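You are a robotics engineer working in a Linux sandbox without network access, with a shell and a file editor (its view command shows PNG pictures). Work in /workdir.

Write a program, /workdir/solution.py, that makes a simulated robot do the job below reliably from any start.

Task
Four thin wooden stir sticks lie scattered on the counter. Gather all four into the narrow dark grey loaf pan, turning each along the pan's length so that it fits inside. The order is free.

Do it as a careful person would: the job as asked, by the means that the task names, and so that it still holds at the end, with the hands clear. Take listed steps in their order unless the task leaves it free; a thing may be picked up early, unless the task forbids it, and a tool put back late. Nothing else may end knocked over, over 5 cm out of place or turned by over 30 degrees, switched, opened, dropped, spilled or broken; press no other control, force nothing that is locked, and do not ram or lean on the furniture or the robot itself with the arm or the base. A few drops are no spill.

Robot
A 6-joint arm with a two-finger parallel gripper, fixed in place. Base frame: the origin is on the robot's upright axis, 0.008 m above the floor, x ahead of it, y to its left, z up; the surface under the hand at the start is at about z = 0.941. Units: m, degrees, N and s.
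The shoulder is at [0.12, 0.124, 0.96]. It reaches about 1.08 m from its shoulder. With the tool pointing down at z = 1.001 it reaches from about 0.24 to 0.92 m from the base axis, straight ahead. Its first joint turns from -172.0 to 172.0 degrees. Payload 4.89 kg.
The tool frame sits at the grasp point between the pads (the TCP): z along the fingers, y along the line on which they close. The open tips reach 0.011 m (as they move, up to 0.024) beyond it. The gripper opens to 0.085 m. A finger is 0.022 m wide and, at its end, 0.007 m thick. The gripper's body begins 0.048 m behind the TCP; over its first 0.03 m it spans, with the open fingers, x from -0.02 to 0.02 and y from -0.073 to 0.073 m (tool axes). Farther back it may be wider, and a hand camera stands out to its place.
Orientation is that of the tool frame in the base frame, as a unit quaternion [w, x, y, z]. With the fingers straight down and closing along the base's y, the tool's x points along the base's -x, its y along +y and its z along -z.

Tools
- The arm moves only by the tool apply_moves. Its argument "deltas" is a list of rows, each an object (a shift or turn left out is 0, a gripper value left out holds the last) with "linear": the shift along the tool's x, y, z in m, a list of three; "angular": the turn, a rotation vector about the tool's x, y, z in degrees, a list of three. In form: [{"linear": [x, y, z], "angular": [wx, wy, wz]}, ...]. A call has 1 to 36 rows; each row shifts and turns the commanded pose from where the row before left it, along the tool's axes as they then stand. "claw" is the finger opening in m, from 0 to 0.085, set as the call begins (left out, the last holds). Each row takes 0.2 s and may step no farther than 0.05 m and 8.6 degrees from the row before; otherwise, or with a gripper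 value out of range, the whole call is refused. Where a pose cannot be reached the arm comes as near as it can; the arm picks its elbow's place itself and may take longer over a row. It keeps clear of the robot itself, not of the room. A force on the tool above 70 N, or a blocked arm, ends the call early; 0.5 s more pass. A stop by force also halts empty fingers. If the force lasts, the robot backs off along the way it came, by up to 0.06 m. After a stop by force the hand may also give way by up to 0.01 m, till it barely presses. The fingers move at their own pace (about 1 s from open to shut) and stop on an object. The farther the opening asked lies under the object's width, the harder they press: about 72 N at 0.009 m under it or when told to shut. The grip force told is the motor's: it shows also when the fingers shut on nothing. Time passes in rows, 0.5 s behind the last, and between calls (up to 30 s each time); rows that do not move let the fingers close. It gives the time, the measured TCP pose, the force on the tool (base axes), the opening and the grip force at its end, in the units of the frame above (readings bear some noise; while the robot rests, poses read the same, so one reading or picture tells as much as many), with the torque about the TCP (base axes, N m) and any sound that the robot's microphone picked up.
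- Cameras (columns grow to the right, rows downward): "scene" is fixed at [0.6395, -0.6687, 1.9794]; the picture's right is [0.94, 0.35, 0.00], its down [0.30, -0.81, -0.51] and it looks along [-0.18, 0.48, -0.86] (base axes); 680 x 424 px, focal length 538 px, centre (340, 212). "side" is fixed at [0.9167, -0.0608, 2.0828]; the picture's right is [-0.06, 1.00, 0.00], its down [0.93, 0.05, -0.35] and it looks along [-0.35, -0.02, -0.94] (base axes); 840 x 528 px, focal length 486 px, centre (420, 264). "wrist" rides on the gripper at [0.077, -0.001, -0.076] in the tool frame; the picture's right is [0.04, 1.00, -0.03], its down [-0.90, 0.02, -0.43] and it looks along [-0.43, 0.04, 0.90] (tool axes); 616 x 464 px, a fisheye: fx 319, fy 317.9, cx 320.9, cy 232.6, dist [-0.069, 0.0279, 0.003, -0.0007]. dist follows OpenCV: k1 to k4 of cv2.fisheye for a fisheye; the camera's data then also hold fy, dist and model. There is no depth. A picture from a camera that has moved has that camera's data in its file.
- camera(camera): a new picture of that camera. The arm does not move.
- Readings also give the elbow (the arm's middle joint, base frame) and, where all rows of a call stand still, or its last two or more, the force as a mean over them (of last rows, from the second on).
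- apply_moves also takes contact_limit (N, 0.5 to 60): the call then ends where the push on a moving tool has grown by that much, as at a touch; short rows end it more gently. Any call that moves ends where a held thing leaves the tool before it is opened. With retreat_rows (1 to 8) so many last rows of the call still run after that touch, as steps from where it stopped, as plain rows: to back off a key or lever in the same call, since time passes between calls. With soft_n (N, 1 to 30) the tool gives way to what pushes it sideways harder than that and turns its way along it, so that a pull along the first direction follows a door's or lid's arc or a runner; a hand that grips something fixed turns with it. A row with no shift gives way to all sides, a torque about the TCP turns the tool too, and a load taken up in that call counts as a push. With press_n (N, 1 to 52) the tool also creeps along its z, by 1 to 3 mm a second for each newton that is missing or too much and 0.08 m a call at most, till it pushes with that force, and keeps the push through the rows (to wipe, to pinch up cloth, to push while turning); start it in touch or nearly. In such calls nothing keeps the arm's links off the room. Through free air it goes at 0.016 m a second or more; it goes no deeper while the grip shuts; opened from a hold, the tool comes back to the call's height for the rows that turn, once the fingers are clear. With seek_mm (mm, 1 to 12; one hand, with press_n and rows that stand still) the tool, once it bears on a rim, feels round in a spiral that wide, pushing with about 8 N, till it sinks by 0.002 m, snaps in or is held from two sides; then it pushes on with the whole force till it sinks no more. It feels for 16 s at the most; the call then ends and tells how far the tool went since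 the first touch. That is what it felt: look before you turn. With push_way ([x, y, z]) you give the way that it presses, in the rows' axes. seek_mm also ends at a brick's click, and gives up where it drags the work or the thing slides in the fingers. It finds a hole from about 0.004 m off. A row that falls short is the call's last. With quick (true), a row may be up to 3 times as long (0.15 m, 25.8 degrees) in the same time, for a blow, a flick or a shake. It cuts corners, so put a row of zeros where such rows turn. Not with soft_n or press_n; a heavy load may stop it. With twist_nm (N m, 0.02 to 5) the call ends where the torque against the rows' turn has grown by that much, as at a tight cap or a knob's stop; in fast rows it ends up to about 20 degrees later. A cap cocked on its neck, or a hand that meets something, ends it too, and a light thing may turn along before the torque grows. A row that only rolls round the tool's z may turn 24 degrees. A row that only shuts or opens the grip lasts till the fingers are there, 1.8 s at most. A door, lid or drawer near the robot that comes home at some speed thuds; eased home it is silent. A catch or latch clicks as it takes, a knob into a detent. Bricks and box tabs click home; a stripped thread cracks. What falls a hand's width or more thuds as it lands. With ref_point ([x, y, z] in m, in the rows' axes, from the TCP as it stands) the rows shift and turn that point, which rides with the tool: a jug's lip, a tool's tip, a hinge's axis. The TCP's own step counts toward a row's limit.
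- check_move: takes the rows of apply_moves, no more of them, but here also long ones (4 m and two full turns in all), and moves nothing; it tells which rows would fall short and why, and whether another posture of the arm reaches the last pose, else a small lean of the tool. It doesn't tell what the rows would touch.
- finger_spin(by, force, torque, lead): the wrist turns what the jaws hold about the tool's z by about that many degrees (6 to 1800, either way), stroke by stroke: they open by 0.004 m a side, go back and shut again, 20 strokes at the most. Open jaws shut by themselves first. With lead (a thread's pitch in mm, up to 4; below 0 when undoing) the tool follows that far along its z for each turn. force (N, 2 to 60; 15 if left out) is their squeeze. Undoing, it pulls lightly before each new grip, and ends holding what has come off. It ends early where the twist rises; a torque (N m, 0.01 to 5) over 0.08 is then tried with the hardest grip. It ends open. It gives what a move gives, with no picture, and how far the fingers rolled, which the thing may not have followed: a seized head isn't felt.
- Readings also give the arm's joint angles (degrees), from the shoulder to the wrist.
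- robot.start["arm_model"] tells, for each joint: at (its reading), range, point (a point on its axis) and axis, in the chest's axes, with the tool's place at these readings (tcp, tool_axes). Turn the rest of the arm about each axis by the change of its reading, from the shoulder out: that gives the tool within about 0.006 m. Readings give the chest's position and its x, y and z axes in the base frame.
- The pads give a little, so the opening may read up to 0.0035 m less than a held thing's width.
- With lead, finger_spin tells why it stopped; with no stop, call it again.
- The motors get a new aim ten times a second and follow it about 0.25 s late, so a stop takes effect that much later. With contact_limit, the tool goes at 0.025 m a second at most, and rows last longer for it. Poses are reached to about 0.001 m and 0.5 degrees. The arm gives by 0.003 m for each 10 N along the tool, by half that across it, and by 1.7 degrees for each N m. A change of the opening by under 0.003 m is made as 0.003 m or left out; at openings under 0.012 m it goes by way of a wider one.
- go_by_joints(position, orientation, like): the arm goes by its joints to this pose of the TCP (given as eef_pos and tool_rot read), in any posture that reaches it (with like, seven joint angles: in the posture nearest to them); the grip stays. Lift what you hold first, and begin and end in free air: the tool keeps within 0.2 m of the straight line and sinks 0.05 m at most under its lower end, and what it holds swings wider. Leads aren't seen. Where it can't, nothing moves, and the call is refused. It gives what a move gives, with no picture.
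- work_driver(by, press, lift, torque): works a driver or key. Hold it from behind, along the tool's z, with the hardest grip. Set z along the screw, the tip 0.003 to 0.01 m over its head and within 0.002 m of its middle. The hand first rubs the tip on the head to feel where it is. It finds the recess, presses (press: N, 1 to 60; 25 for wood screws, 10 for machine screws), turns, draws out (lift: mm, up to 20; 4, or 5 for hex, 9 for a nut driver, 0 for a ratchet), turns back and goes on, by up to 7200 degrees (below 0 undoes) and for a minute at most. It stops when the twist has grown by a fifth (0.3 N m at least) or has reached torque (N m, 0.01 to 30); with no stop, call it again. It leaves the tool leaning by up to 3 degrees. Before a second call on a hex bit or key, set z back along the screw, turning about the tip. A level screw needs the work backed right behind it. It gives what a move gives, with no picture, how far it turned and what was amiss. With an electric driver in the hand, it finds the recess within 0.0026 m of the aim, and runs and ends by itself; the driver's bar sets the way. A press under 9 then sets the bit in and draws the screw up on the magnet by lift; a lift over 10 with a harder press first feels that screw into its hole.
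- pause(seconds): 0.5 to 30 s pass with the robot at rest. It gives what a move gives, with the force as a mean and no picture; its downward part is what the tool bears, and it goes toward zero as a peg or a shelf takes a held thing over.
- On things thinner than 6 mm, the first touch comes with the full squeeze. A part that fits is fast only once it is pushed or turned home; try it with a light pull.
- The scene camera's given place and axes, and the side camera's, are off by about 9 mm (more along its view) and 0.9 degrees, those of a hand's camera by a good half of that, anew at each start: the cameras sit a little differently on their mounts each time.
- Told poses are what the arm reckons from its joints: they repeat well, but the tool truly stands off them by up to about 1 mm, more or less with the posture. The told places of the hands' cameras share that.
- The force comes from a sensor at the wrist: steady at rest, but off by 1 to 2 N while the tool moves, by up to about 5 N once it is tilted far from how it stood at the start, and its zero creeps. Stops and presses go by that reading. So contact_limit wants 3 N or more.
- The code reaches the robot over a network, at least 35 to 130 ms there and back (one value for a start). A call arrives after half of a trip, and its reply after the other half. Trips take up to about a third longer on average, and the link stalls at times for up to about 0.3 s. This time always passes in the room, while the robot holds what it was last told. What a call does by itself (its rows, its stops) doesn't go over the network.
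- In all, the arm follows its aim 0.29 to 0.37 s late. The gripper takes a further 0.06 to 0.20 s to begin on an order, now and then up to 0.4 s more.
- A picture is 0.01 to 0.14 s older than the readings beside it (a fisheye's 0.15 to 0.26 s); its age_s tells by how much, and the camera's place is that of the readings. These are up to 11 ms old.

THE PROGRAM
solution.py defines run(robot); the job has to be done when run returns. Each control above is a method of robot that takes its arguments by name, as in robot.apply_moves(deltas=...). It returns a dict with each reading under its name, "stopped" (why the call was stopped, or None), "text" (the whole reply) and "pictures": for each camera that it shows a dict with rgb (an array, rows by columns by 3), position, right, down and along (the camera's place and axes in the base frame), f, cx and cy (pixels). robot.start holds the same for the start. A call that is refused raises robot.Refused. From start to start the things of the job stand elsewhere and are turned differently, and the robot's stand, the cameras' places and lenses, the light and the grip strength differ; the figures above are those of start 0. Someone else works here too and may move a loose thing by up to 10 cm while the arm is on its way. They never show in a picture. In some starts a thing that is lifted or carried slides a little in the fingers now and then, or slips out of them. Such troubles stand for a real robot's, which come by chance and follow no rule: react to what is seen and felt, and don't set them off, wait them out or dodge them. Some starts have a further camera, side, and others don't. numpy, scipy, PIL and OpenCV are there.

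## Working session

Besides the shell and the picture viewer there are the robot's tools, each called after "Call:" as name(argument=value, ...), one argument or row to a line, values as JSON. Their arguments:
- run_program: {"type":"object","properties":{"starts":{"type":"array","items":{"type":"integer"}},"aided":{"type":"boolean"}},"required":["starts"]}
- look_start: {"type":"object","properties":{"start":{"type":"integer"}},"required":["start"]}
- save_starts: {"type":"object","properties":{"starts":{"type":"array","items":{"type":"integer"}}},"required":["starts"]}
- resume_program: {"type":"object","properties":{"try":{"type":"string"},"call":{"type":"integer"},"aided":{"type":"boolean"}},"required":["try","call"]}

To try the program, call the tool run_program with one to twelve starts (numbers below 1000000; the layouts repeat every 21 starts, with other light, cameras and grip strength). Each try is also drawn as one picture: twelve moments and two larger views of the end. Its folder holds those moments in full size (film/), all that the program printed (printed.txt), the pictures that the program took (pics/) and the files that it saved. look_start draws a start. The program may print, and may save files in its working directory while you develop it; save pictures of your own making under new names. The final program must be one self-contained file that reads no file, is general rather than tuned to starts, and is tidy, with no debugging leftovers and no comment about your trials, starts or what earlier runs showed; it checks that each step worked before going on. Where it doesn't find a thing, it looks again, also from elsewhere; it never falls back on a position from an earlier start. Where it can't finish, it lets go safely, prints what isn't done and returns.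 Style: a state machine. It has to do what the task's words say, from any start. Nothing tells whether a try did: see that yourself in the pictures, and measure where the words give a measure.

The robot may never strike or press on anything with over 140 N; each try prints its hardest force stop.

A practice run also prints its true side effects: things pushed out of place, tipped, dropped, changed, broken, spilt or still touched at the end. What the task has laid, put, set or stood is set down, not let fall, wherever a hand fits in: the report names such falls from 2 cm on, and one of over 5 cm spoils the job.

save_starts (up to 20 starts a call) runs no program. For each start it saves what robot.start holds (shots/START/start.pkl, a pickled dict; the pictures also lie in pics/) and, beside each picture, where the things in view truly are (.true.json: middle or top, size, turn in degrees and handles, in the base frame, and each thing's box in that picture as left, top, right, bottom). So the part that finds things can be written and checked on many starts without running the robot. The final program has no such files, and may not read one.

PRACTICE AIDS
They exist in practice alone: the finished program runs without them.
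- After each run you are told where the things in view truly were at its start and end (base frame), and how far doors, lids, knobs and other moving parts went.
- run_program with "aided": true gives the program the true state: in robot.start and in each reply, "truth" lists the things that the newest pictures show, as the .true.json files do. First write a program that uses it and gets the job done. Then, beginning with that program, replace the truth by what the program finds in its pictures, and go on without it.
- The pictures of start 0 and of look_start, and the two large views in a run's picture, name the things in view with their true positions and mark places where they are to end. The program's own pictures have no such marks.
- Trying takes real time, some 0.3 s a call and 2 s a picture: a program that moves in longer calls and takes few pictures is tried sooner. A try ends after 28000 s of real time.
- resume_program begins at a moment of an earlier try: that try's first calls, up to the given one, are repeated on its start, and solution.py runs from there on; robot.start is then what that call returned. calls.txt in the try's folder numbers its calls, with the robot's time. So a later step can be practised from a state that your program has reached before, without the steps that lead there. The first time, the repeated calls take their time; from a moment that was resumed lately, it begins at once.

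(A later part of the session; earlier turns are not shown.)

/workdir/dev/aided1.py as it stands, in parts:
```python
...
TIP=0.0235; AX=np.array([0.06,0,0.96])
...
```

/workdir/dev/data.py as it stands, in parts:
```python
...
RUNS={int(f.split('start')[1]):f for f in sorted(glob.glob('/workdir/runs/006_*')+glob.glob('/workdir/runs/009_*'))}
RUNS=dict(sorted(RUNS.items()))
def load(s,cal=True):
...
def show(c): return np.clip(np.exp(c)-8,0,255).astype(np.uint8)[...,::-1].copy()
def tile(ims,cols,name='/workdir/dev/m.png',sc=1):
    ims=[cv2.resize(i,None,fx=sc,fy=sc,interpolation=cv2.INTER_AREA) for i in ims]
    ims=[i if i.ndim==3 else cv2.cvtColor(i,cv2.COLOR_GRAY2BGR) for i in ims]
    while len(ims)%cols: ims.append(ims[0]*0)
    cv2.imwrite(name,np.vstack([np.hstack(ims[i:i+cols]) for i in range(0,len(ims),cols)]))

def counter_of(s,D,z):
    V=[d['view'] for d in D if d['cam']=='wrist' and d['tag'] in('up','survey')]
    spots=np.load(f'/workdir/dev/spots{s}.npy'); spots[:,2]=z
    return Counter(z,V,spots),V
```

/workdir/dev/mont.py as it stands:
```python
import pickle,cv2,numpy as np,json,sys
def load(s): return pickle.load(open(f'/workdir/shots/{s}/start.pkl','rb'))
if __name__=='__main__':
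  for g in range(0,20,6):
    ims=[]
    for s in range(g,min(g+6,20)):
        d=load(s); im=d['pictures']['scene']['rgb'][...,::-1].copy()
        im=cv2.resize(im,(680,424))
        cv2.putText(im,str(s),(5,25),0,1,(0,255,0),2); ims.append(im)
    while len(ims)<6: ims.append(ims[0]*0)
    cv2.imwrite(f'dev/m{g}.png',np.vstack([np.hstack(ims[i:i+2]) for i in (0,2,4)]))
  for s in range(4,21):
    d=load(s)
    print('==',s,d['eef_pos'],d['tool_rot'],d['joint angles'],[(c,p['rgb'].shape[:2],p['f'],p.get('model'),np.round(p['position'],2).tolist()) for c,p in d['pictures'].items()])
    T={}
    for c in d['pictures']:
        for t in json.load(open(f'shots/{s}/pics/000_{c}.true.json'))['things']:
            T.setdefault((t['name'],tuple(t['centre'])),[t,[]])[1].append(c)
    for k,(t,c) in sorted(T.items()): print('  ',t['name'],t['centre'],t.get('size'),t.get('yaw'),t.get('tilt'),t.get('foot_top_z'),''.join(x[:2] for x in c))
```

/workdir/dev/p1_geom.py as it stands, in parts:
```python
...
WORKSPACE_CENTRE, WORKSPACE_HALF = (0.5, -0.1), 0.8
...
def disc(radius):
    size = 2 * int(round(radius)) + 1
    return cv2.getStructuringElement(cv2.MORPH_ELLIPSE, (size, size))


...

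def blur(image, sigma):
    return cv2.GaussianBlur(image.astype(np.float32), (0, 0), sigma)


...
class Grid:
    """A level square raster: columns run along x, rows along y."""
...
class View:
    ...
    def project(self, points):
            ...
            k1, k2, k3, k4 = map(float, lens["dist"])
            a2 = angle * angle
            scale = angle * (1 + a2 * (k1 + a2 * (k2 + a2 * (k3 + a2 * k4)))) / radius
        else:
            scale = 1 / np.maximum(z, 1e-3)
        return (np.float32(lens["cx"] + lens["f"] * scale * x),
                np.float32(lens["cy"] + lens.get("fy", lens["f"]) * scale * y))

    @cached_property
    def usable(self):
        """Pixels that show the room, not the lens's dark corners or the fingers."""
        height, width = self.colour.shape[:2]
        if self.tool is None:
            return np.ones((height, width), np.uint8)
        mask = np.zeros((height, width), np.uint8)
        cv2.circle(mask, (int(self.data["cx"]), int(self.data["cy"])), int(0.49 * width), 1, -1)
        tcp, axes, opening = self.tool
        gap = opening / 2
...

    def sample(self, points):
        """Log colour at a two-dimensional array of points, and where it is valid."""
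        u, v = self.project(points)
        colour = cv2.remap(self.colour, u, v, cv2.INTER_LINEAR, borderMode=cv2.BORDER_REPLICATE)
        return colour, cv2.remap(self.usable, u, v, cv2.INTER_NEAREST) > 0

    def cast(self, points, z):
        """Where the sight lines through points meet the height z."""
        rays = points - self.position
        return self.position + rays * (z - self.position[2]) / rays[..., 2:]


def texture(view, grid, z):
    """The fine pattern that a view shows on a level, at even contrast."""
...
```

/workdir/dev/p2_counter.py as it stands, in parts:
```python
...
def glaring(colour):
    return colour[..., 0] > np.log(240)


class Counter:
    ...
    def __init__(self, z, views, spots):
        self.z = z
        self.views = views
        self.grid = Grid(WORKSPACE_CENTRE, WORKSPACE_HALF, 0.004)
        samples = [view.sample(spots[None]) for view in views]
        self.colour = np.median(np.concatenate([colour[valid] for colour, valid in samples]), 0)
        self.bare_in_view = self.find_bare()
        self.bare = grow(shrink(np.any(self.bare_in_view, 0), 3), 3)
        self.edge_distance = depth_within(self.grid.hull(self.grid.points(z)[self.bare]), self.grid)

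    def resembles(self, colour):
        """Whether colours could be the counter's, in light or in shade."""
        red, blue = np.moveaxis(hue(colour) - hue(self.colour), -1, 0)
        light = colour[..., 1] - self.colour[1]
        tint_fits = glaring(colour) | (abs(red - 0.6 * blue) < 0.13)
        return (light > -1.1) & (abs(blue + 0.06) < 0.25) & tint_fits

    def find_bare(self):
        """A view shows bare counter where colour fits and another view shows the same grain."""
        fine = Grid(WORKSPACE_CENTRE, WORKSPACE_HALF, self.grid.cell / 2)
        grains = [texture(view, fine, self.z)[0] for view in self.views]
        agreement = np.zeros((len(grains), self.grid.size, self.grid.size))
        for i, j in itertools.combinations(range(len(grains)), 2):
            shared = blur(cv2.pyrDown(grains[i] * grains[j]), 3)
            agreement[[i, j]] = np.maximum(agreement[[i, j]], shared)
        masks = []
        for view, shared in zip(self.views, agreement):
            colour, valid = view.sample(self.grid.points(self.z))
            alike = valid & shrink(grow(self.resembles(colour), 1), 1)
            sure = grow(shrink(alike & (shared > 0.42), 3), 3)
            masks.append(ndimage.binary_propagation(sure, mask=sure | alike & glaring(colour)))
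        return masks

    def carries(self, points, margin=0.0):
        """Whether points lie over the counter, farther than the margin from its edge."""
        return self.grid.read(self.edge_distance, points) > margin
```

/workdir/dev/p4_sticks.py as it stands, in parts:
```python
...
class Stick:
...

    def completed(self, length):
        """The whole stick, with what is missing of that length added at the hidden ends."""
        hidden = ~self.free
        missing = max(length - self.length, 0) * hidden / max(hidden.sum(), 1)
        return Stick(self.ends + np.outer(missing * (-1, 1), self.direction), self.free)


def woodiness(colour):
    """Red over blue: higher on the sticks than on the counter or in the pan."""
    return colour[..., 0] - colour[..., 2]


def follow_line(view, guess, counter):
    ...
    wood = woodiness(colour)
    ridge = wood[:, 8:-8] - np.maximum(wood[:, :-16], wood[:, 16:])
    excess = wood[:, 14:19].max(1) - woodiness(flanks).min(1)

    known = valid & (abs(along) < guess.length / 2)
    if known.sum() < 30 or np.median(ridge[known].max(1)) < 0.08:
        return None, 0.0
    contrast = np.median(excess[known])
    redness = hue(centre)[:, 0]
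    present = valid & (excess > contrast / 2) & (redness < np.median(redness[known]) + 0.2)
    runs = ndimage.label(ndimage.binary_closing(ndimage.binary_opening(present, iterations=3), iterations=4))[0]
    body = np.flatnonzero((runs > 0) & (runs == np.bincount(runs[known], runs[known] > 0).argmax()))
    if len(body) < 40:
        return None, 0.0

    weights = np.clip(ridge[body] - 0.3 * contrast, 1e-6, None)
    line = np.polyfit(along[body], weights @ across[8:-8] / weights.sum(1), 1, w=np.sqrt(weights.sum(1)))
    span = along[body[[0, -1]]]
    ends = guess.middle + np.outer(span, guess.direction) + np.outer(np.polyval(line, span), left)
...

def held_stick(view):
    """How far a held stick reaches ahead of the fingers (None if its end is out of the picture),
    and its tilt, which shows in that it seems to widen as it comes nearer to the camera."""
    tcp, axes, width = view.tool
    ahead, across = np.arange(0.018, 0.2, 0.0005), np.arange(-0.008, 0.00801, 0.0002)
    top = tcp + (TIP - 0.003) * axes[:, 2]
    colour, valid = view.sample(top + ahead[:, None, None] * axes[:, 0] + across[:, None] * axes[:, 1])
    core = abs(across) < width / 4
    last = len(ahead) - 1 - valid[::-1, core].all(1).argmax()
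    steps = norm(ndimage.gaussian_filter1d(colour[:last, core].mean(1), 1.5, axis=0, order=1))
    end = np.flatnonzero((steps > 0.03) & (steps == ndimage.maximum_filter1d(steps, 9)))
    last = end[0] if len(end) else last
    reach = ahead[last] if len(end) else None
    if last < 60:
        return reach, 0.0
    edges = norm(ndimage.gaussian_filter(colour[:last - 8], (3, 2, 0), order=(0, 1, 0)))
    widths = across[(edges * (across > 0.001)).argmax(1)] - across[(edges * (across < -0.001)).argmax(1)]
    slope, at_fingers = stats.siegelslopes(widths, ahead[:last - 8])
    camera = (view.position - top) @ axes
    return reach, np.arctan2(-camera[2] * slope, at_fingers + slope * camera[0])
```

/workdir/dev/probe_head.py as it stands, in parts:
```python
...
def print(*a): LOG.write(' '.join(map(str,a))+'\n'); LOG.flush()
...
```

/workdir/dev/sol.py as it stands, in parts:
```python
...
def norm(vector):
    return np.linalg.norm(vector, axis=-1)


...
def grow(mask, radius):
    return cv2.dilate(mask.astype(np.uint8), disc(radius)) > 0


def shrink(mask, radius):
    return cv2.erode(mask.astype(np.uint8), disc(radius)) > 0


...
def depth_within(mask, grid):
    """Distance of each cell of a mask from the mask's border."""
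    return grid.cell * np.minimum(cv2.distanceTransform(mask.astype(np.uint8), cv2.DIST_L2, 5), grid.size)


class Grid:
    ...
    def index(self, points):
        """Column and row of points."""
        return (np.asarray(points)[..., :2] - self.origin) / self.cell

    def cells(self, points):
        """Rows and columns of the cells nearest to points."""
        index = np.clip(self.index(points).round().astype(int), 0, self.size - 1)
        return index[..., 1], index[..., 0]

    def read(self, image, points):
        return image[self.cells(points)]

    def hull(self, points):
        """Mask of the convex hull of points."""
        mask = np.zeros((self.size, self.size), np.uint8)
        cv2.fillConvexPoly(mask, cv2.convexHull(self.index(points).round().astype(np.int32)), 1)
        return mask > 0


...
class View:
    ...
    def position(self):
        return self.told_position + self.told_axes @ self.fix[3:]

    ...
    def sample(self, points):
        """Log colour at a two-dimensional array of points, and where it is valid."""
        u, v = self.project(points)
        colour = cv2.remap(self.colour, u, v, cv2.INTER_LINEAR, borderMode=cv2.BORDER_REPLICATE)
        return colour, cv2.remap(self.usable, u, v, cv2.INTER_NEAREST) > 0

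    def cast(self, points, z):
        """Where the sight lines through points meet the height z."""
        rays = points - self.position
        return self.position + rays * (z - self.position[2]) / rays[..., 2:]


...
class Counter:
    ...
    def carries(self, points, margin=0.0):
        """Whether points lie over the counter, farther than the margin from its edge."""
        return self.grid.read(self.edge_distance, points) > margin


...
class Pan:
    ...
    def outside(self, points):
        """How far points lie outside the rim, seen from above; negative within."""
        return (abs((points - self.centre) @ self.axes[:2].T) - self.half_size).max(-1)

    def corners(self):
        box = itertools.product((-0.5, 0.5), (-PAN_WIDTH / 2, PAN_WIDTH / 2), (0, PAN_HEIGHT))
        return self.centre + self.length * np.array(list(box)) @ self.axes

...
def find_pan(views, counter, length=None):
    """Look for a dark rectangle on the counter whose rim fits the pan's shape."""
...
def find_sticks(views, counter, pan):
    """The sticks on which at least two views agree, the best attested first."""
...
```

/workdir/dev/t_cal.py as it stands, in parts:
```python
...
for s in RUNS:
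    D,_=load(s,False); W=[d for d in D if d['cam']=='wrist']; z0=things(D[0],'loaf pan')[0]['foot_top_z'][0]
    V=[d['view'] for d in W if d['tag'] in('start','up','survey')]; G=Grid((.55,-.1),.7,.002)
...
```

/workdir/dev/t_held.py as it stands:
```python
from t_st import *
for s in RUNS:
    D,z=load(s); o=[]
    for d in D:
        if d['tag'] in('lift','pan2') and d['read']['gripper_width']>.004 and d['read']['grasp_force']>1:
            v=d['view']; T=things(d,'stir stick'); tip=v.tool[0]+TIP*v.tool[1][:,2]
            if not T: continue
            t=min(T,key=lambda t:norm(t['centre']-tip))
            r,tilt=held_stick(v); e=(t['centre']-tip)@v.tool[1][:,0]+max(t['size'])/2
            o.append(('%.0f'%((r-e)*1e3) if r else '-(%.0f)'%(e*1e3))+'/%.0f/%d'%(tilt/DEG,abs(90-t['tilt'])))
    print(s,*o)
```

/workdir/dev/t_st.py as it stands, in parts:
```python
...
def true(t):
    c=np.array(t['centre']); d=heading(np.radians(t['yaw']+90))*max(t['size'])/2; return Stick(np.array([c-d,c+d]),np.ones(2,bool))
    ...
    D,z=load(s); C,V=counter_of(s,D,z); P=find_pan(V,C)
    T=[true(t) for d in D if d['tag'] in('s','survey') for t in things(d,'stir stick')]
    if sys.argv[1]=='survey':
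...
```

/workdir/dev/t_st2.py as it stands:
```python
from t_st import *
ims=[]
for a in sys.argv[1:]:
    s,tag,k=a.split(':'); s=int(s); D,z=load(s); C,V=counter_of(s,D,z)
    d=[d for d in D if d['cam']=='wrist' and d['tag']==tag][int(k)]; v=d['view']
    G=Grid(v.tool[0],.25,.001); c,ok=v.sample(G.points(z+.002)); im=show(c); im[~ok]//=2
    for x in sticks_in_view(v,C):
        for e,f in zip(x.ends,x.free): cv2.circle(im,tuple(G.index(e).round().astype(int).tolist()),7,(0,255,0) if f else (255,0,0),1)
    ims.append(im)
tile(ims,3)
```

View /workdir/dev/m.png

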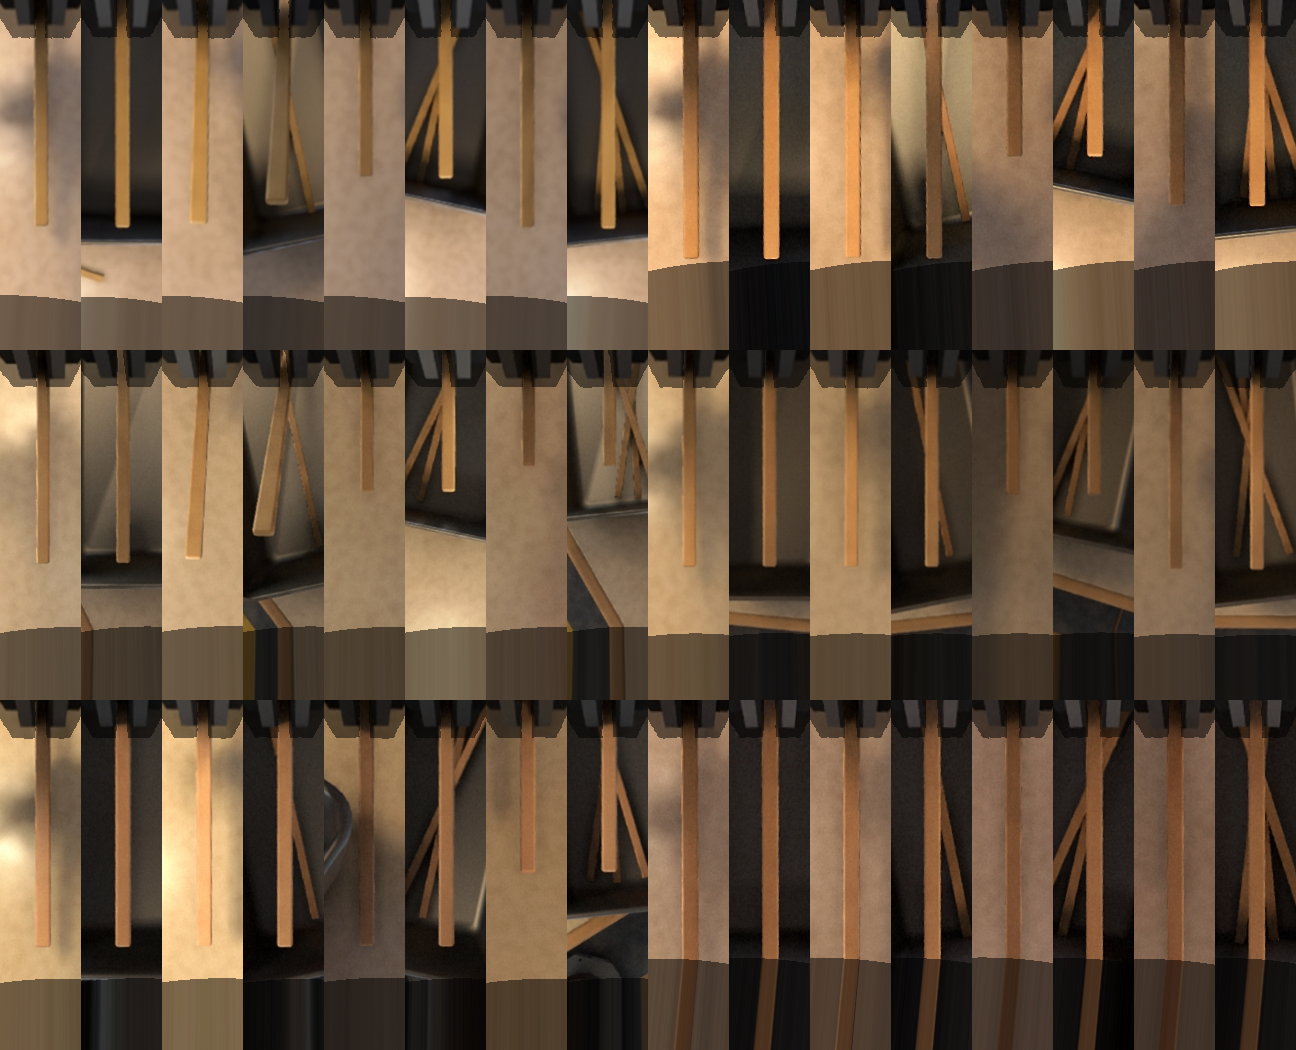

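```bash
cd /workdir/dev; python - <<'E'
s=open('p4_sticks.py').read()
a=s.index("def held_stick"); 
s=s[:a]+'''def held_strip(view, ahead, across):
    """What the hand camera shows of the plane in which a held stick lies."""
    tcp, axes, _ = view.tool
    top = tcp + (TIP - 0.003) * axes[:, 2]
    colour, valid = view.sample(top + ahead[:, None, None] * axes[:, 0] + across[:, None] * axes[:, 1])
    return colour, valid.all(1), (view.position - top) @ axes


def held_reach(view, expected):
    """How far the held stick reaches ahead of the fingers; as expected, if its end doesn't show."""
    shifts = np.arange(-0.03, 0.03, 0.0005)
    colour, valid, _ = held_strip(view, expected + shifts, np.linspace(-0.002, 0.002, 5))
    steps = valid * norm(ndimage.gaussian_filter1d(colour.mean(1), 1.5, axis=0, order=1))
    edges = np.flatnonzero((steps > 0.03) & (steps == ndimage.maximum_filter1d(steps, 9)))
    return expected + shifts[edges[0]] if len(edges) else expected


def held_tilt(view, reach):
    """The held stick's tilt, which shows in that it seems to widen as it nears the camera."""
    ahead, across = np.arange(0.018, reach - 0.012, 0.001), np.linspace(-0.012, 0.012, 97)
    colour, valid, camera = held_strip(view, ahead, across)
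    if valid.sum() < 25:
        return 0.0
    wood = ndimage.gaussian_filter(woodiness(colour[valid]), (2, 1))
    low, high = np.percentile(wood, (35, 90), axis=1, keepdims=True)
    widths = np.clip(4 * (wood - low) / (high - low + 1e-6) - 1.5, 0, 1).sum(1)
    slope, at_fingers = stats.siegelslopes(widths, ahead[valid])
    return np.arctan2(-camera[2] * slope, at_fingers + slope * camera[0])


'''
open('p4_sticks.py','w').write(s)
s=open('t_held.py').read()
s=s.replace("r,tilt=held_stick(v); e=(t['centre']-tip)@v.tool[1][:,0]+max(t['size'])/2","e=(t['centre']-tip)@v.tool[1][:,0]+max(t['size'])/2; r=held_reach(v,e+.0044); tilt=held_tilt(v,r)")
s=s.replace("+'/%.0f/%d'%(tilt/DEG,abs(90-t['tilt']))","+('/%.0f/%d'%(tilt/DEG,abs(90-t['tilt'])) if d['tag']=='lift' else ',')")
open('t_held.py','w').write(s)
E
python t_held.py; sed -i 's/C,V=counter_of(s,D,z)$/C,V=counter_of(s,D,z); P=find_pan(V,C)/; s/sticks_in_view(v,C)/sticks_in_view(v,C,P)/' t_st2.py; python t_st2.py 8:over:2 14:over:1 0:over:0 13:over:7 10:touch:1 12:hover:3
```

```text
0 4/-9/0 4, -0/2/0 -1/-1/0 -0, -1/-2/0 -0, -1/3/0 -0,
1 -0/-16/0 0, 0/-13/1 -0, 0/-10/0 0, -1/-5/0 -0/12/3 -0,
2 -1/1/0 -1, -3/17/16 -11, -1/-4/0 -1, -1/0/1 -1,
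3 -0/2/0 -0, 0/2/1 1, 0/-1/0 0,
4 4/-2/0 4, 4/-8/0 4, 4/-6/0 4, 4/1/0 4,
5 -0/-1/0 -1, -1/-1/1 -2, -1/3/0 -1, -3/-10/0 -1,
6 0/-1/0 -0, -3/13/18 -3, 0/-11/0 -22, 1/0/0 1,
8 1/3/0 1, -1/-6/0 1, 2/0/0 2, 0,
9 -1/1/0 -0, -6/17/19 -20, -1/-0/0 0, -2/11/0 0,
10 -0/5/0 -1, 0/-8/0 -1, -1/-9/0 -0, -1/17/0 -1,
12 -1/-9/0 -2, -2/-4/0 0, -0/-10/0 4/-3/0 4,
13 -1/-1/3 -0, -4/8/15 -17, -1/1/0 -1,
14 4/-10/0 4, -5/2/0 -6, -0/0/0 0, -2/11/0 -11,
16 -0/6/0 -0, -1/-1/0 -1, 0/-6/0 -0, -0/5/0 -0,
17 -0/1/0 -0, 4/4/0 1, -1/6/0 -1, -1/1/0 -0,
19 -1/-1/0 -2, -0/7/2 -1, -0/1/0 -1,
```

View /workdir/dev/m.png

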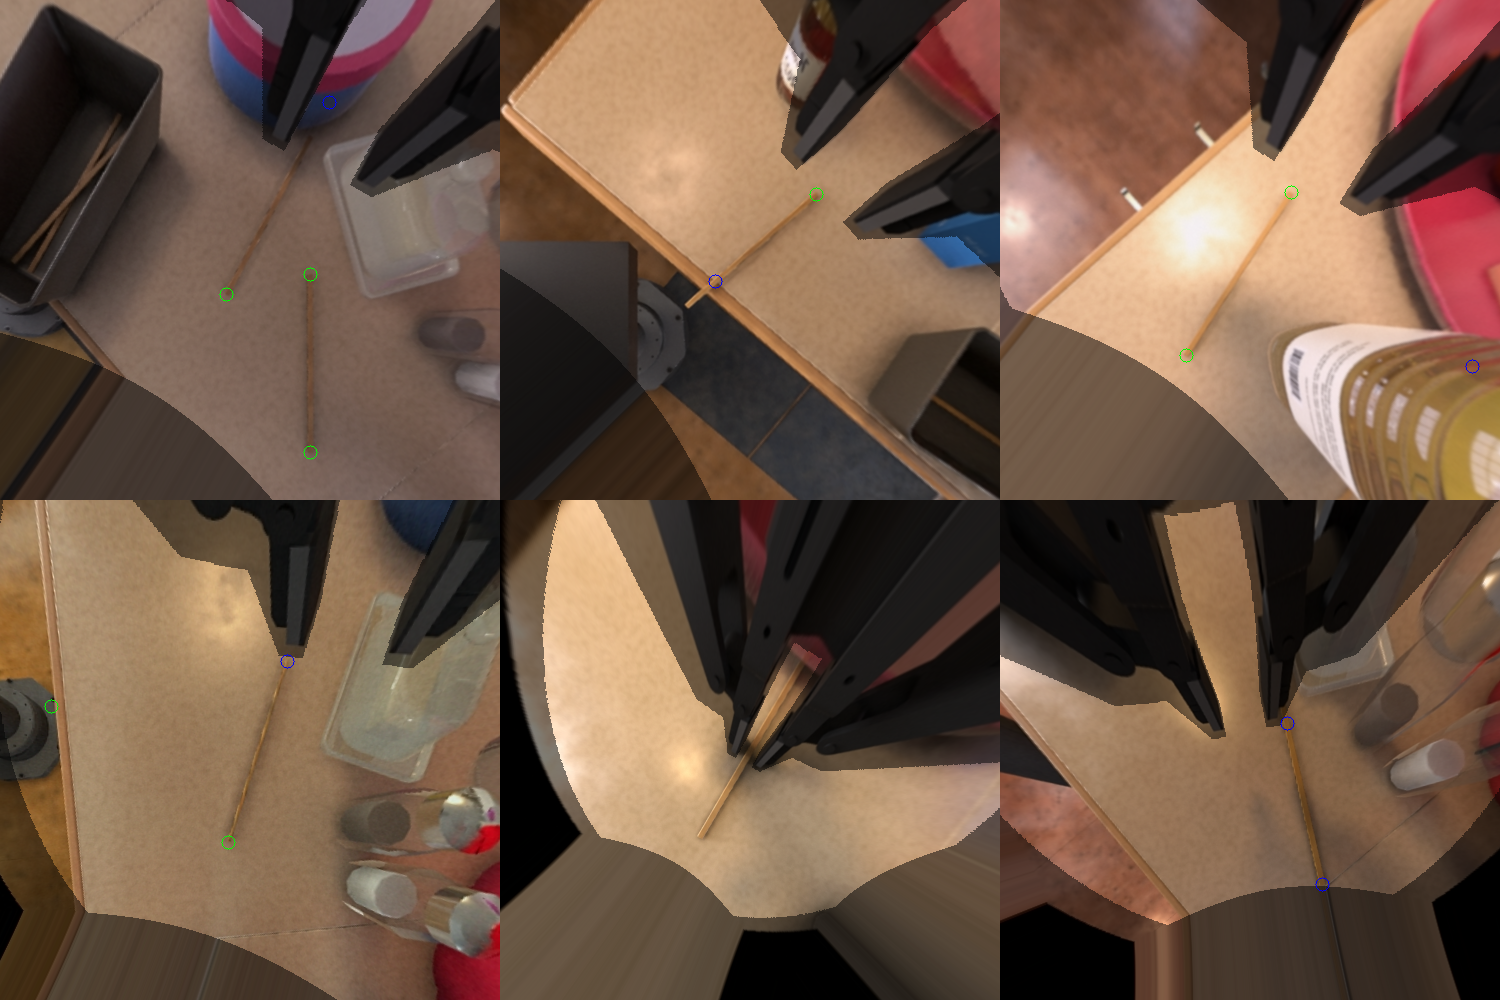

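```bash
cd /workdir/dev; python - <<'E'
import json,glob,numpy as np
print(max(np.ptp([max(t['size']) for t in (lambda j:j if isinstance(j,list) else j['things'])(json.load(open(f))) if t['name']=='stir stick'] or [0]) for f in glob.glob('/workdir/shots/*/pics/*.true.json')))
s=open('p4_sticks.py').read()
a=s.index("def held_strip"); 
s=s[:a]+'''def held_reach(view, expected):
    """How far the held stick reaches ahead of the fingers; as expected, if its end doesn't show."""
    tcp, axes, _ = view.tool
    ahead, across = expected + np.arange(-0.025, 0.03, 0.0005), np.array([-0.0006, 0, 0.0006])
    top = tcp + (TIP - 0.003) * axes[:, 2]
    colour, valid = view.sample(top + ahead[:, None, None] * axes[:, 0] + across[:, None] * axes[:, 1])
    steps = valid.all(1) * norm(ndimage.gaussian_filter1d(colour.mean(1), 1.5, axis=0, order=1))
    edges = np.flatnonzero((steps > 0.03) & (steps == ndimage.maximum_filter1d(steps, 9)))
    return ahead[edges[0]] if len(edges) else expected


'''
a=s.index("    def completed"); b=s.index("def woodiness")
s=s[:a]+'''    def completed(self, length, viewpoint):
        """The stick at its true length, which is made up at the end that is less sure."""
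        doubtful = ~self.free
        if self.free.all() and abs(length - self.length) > 0.006:
            doubtful[norm(self.ends - viewpoint).argmax()] = True
        share = doubtful / doubtful.sum() if doubtful.any() else np.full(2, 0.5)
        return Stick(self.ends + np.outer((length - self.length) * share * (-1, 1), self.direction), self.free)


'''+s[b:]
s=s.replace('''    redness = hue(centre)[:, 0]
    present = valid & (excess > contrast / 2) & (redness < np.median(redness[known]) + 0.2)
''','''    tint = hue(centre) - np.median(hue(centre)[known], 0)
    present = valid & (excess > contrast / 2) & (tint[:, 0] < 0.2) & (tint[:, 1] > -0.25)
''')
open('p4_sticks.py','w').write(s)
s=open('t_held.py').read()
s=s.replace("; tilt=held_tilt(v,r)","").replace("+('/%.0f/%d'%(tilt/DEG,abs(90-t['tilt'])) if d['tag']=='lift' else ',')","")
open('t_held.py','w').write(s)
E
python t_held.py | tr '\n' ';'; python t_st.py survey | grep -v '^[0-9]* \([0-9.]*s \)\?ok ok ok ok$'; cat hand.py | head -40
```

```text
0.0
0 4 4 -0 -1 -0 -1 -0 -1 -0;1 -0 0 -0 0 0 0 -1 -0 -0;2 -1 -1 -3 -11 -1 -1 -1 -1;3 -0 -0 0 1 -0 0;4 4 4 4 4 4 4 4 4;5 -0 -1 -1 -2 -1 -1 -3 -1;6 0 0 -19 -3 0 1 1 1;8 0 1 -1 1 2 2 0;9 -1 -0 -6 -20 -1 0 -2 0;10 -0 -1 0 -1 -1 -0 -1 -1;12 -1 -2 -1 0 -0 4 4;13 -1 -0 -4 -17 -1 -0;14 4 4 -1 -1 -0 1 -2 -0;16 -0 -0 -1 -1 0 -0 -0 -0;17 -0 -0 -1 1 -1 -1 -1 0;19 -1 -2 -1 -1 -0 -1;3 0.9s [4 -3?|0] ok ok ok
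13 0.7s [4 -4|-2] ok ok ok
14 0.9s [5 1|-0] ok ok ok
19 0.8s ok [4 0?|-2] ok ok
from mont import *
from scipy.spatial.transform import Rotation as Rot
# orthographic-like crops of the hand, on the vertical plane through the tool axis facing the camera
C=[]
for s in range(40):
    d=load(s)
    for c in ('scene','side'):
        p=d['pictures'][c]; t=np.array(d['eef_pos']); v=t+[0,0,.1]-p['position']
        def pr(P):
            q=P-p['position']; z=q@p['along']; return np.stack([q@p['right']/z*p['f']+p['cx'],q@p['down']/z*p['f']+p['cy']],-1)
        u=pr(t+[0,0,.22]); H,W=p['rgb'].shape[:2]
        if not(40<u[0]<W-40 and 0<u[1]<H): continue
        el=np.degrees(np.arcsin(-v[2]/np.linalg.norm(v))); az=np.degrees(np.arctan2(-v[1],-v[0]))
        r=np.array([v[1],-v[0],0]); r/=np.linalg.norm(r)
        a,b=np.meshgrid(np.arange(-.16,.16,.001),np.arange(.3,-.08,-.001))
        uv=pr(t+a[...,None]*r+b[...,None]*[0,0,1]).astype(np.float32)
        im=cv2.remap(p['rgb'][...,::-1],uv[...,0],uv[...,1],cv2.INTER_CUBIC); im=(255*(im/255)**.6).astype(np.uint8)
        for k in range(10,320,50): im[::4,k]=(0,255,0)
        for k in range(0,380,50): im[k,::4]=(0,255,0)
        cv2.putText(im,'%d az%d el%d'%(s,az,el),(3,372),0,.5,(255,255,255),1); C.append((el,az,im))
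C.sort(key=lambda x:x[0]); C=C[:30]; C.sort(key=lambda x:x[1]); C=[C[i] for i in np.linspace(0,29,8).astype(int)]
cv2.imwrite('m.png',np.vstack([np.hstack([c[2] for c in C[i:i+4]]) for i in (0,4)]))
P=[]
for s in range(40):
    d=load(s); p=d['pictures']['wrist']; q=d['tool_rot']; R=Rot.from_quat(q[1:]+q[:1]).as_matrix()
    P.append(np.r_[R.T@(p['position']-d['eef_pos']),R.T@p['along'],p['f'],p['cx'],p['cy']])
P=np.array(P); np.set_printoptions(suppress=True,precision=4); print(P.min(0),P.max(0),P.mean(0),P.std(0),sep='\n')
```

```bash
cd /workdir/dev; cat > p5_space.py <<'E'
# ---------------------------------------------------------------- free space

class Space:
    """How high things stand on the counter. A place is free if some view looks through it onto
    the bare counter; the pan, which may move, is known by its shape instead."""

    LEVELS = np.arange(0, 0.33, 0.01)

    def __init__(self, counter, pan):
        self.counter = counter
        self.grid = grid = counter.grid
        points = grid.points(counter.z)
        free = np.zeros((len(self.LEVELS), grid.size, grid.size), bool)
        for view, bare in zip(counter.views, counter.bare_in_view):
            shown = view.sample(points)[1]
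            empty = bare | shown & grow(grid.hull(view.cast(pan.corners(), counter.z)), 1)
            empty = shrink(grow(empty, 3), 3).astype(np.uint8)
            foot = grid.index(view.position)
            for layer, height in zip(free, self.LEVELS):
                scale = 1 - height / (view.position[2] - counter.z)
                if scale > 0.1:
                    shrinking = np.column_stack([scale * np.eye(2), (1 - scale) * foot])
                    layer |= cv2.warpAffine(empty, shrinking, empty.shape, flags=cv2.INTER_NEAREST) > 0
        standing = grow(shrink(~free[1] & counter.carries(points, 0.008), 2), 2)
        self.heights = np.zeros(standing.shape)
        for layer, height in zip(free[1:], self.LEVELS[1:]):
            standing = grow(shrink(grow(standing, 1 if height < 0.045 else 0) & ~layer, 1), 1)
            self.heights[standing] = height + 0.005
        self.room = np.array([depth_within(self.heights <= h, grid) - depth_within(self.heights > h, grid)
                              for h in self.LEVELS] + [np.ones(standing.shape)])

    def clearance(self, points, pan):
        """Level distance from points to anything that reaches up to their height."""
        level = np.clip((points[..., 2] - self.counter.z) / 0.01, 0, len(self.LEVELS)).astype(int)
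        room = self.room[(level, *self.grid.cells(points))]
        return np.where(points[..., 2] < pan.rim_z + 0.005, np.minimum(room, pan.outside(points)), room)


E
cat > t_sp.py <<'E'
from t_st import *
ims=[]
for s in (list(map(int,sys.argv[1:])) or RUNS):
    D,z=load(s); C,V=counter_of(s,D,z); P=find_pan(V,C); t0=time.time(); S=Space(C,P)
    im=cv2.applyColorMap((S.heights/.33*255).astype(np.uint8),cv2.COLORMAP_JET); im[S.heights==0]=200; im[(C.edge_distance==0)&(S.heights==0)]=90
    px=lambda p:tuple(C.grid.index(p).round().astype(int).tolist())
    for x in find_sticks(V,C,P): cv2.line(im,px(x.ends[0]),px(x.ends[1]),(0,80,160),2)
    K={t['name']:t for d in D if d['tag'] in('survey',) for t in d['truth'] if 'size' in t and t['name']!='stir stick'}
    for t in K.values():
        cv2.circle(im,px(t['centre']),int(min(t['size'][:2])/.008),(0,0,0),1); cv2.putText(im,'%d'%(100*(t['foot_top_z'][1]-z)),px(np.array(t['centre'])+[.03,0,0]),0,.4,(0,0,0))
    ims.append(im[50:370,50:370])
print(time.time()-t0); tile(ims,4,sc=1.2)
E
python t_sp.py
```

```text
0.9753437042236328
```

View /workdir/dev/m.png

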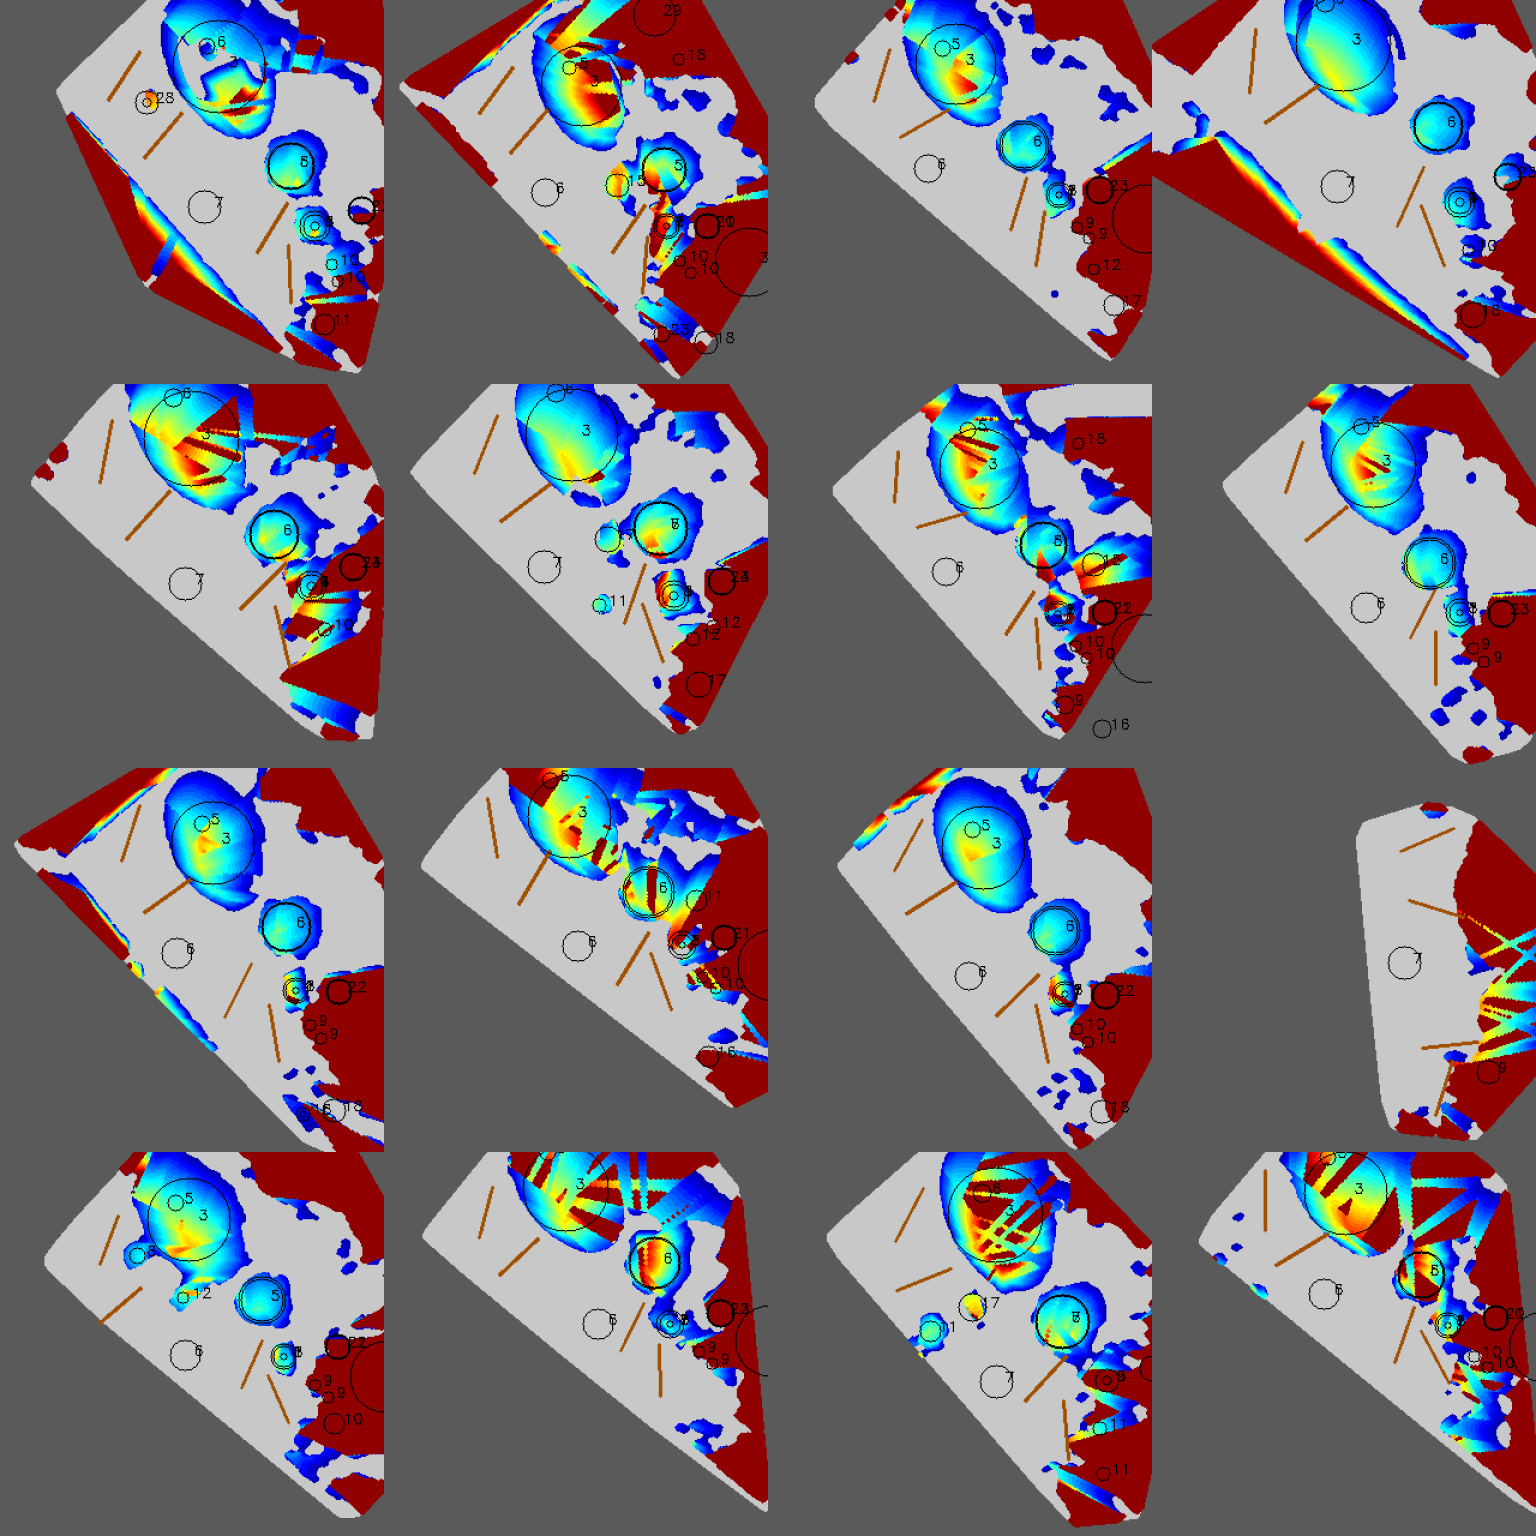

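```bash
cd /workdir/dev; python - <<'E'
s=open('p2_counter.py').read()
a=s.index("    def find_bare"); b=s.index("    def carries")
s=s[:a]+'''    def find_bare(self):
        """A view shows bare counter where it is plain, the colour fits, and another view shows
        the same grain. Glare hides the grain, but counts if it lies amid bare counter."""
        fine = Grid(WORKSPACE_CENTRE, WORKSPACE_HALF, self.grid.cell / 2)
        grains = [texture(view, fine, self.z)[0] for view in self.views]
        samples = [view.sample(self.grid.points(self.z)) for view in self.views]
        plains = [valid & self.resembles(colour) & (view.steepness(self.grid.points(self.z)) < 0.02)
                  for view, (colour, valid) in zip(self.views, samples)]
        agreement = np.zeros((len(grains), self.grid.size, self.grid.size), np.float32)
        for i, j in itertools.combinations(range(len(grains)), 2):
            both = plains[i] & plains[j]
            shared = blur(both * cv2.pyrDown(grains[i] * grains[j]), 5) / np.sqrt(blur(both, 5) + 0.05)
            agreement[[i, j]] = np.maximum(agreement[[i, j]], shared)
        masks = []
        for (colour, _), plain, shared in zip(samples, plains, agreement):
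            possible = opened(plain & ((shared > 0.2) | grow(glaring(colour), 2)), 2)
            masks.append(ndimage.binary_propagation(shrink(possible & (shared > 0.33), 3), mask=possible))
        return masks

'''+s[b:]
s=s.replace('''        self.bare = grow(shrink(np.any(self.bare_in_view, 0), 3), 3)
''','''        labels = ndimage.label(closed(np.any(self.bare_in_view, 0), 3))[0]
        areas = np.bincount(labels.ravel(), labels.ravel() > 0)
        self.bare = (areas > 0.15 * areas.max())[labels]
''').replace("self.grid.hull(self.grid.points(z)[self.bare])","grow(self.grid.hull(self.grid.points(z)[self.bare]), 1)")
open('p2_counter.py','w').write(s)
s=open('p1_geom.py').read()
s=s.replace('''def blur(''','''def opened(mask, radius):
    return grow(shrink(mask, radius), radius)


def closed(mask, radius):
    return shrink(grow(mask, radius), radius)


def blur(''')
a=s.index("    @cached_property\n    def regions"); b=s.index("    def sample")
s=s[:a]+s[b:]
s=s.replace('''    def cast(self''','''    def steepness(self, points):
        """How fast the picture's colour changes where it shows the points, per pixel."""
        smooth = blur(self.colour, 1.3)
        slopes = [cv2.Sobel(smooth, cv2.CV_32F, *order, scale=1 / 8) for order in ((1, 0), (0, 1))]
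        steepest = cv2.dilate(np.hypot(*slopes).max(-1), disc(1))
        return cv2.remap(steepest, *self.project(points), cv2.INTER_LINEAR)

    def cast(self''')
open('p1_geom.py','w').write(s)
s=open('p5_space.py').read()
s=s.replace("shrink(grow(empty, 3), 3)","closed(empty, 3)").replace("grow(shrink(~free[1] & counter.carries(points, 0.008), 2), 2)","opened(~free[1] & counter.carries(points, 0.012), 2)").replace("grow(shrink(grow(standing, 1 if height < 0.045 else 0) & ~layer, 1), 1)","opened(grow(standing, 1 if height < 0.045 else 0) & ~layer, 1)")
open('p5_space.py','w').write(s)
E
python t_sp.py
```

```text
0.7296478748321533
```

View /workdir/dev/m.png

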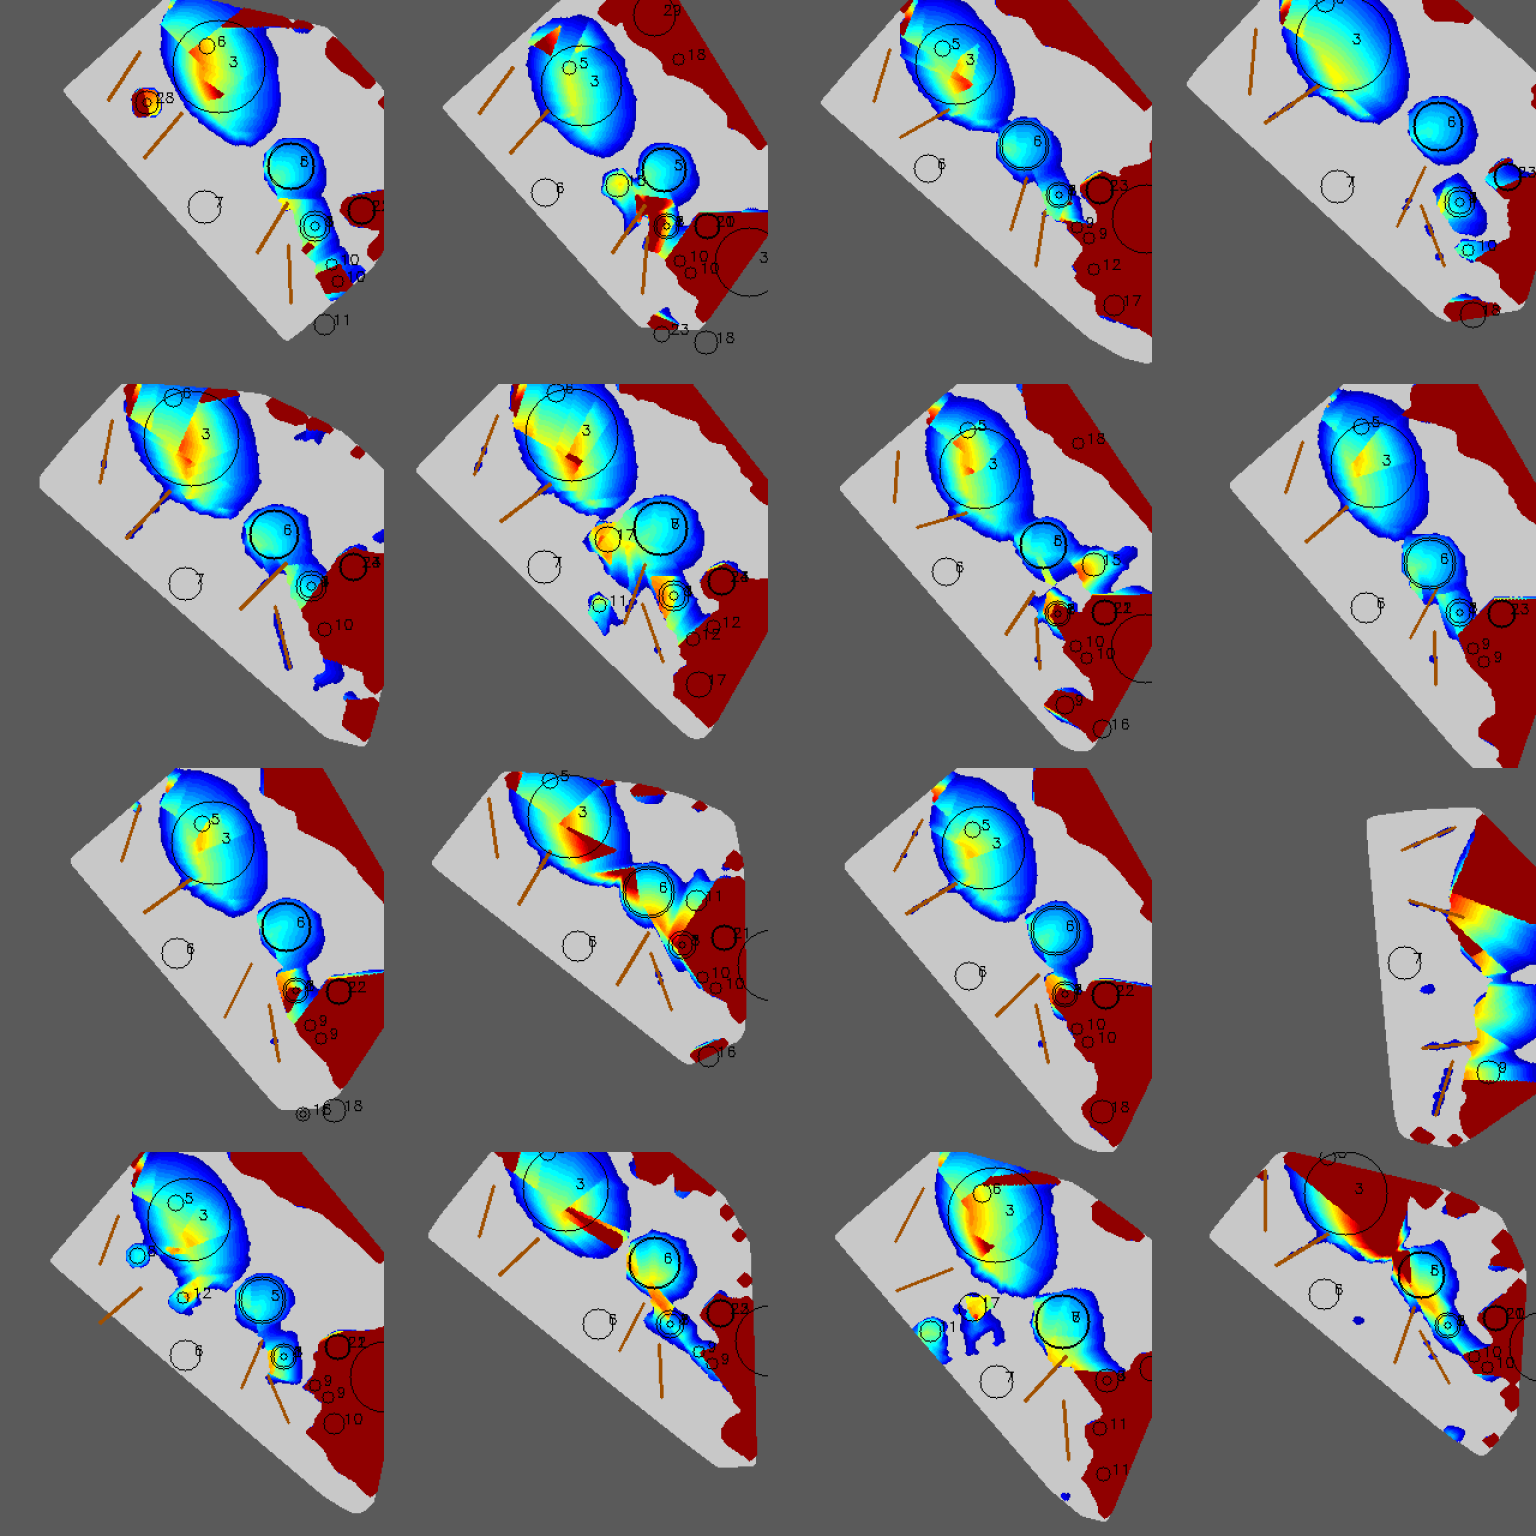

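```bash
cd /workdir/dev; python - <<'E'
import pickle,numpy as np
np.set_printoptions(suppress=True,precision=4,linewidth=200)
A=[];E=[]
for s in range(40):
    d=pickle.load(open(f'/workdir/shots/{s}/start.pkl','rb')); A.append(d['chest position']); E.append(d['eef_pos']+d['tool_rot'])
print(np.min(A,0),np.max(A,0),np.min(E,0),np.max(E,0)); print(d['arm_model'])
E
```

```text
[-0.0002 -0.0001  0.9598] [0.0003 0.0001 0.9602] [ 0.2228 -0.4578  1.1429 -0.002  -0.001   1.     -0.001 ] [0.5552 0.2977 1.3531 0.002  0.004  1.     0.001 ]
{'at': [-51.84, -10.93, 0.0, 84.86, 73.9, 90.18, -51.64], 'range': [[-170.0, 170.0], [-95.0, 112.0], [0.0, 0.0], [2.0, 164.0], [-66.0, 273.0], [-170.0, 170.0], [-175.0, 175.0]], 'point': [[0.06, 0.0, 0.0], [0.1685, 0.0853, 0.0], [0.1685, 0.0853, 0.0], [0.0157, 0.0677, 0.4173], [0.2485, -0.2285, 0.5258], [0.3483, -0.15, 0.5258], [0.4099, -0.2288, 0.4257]], 'axis': [[0.0, 0.0, 1.0], [0.7863, 0.6179, 0.0], [0.0, 0.0, 0.0], [0.7863, 0.6179, 0.0], [-0.7863, -0.6179, 0.0], [-0.6179, 0.7863, 0.0005], [-0.0028, -0.0015, -1.0]], 'slides': [False, False, False, False, False, False, False], 'tcp': [0.4095, -0.229, 0.2837], 'tool_axes': [[-1.0, 0.0035, 0.0028], [0.0035, 1.0, -0.0015], [-0.0028, -0.0015, -1.0]]}
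```

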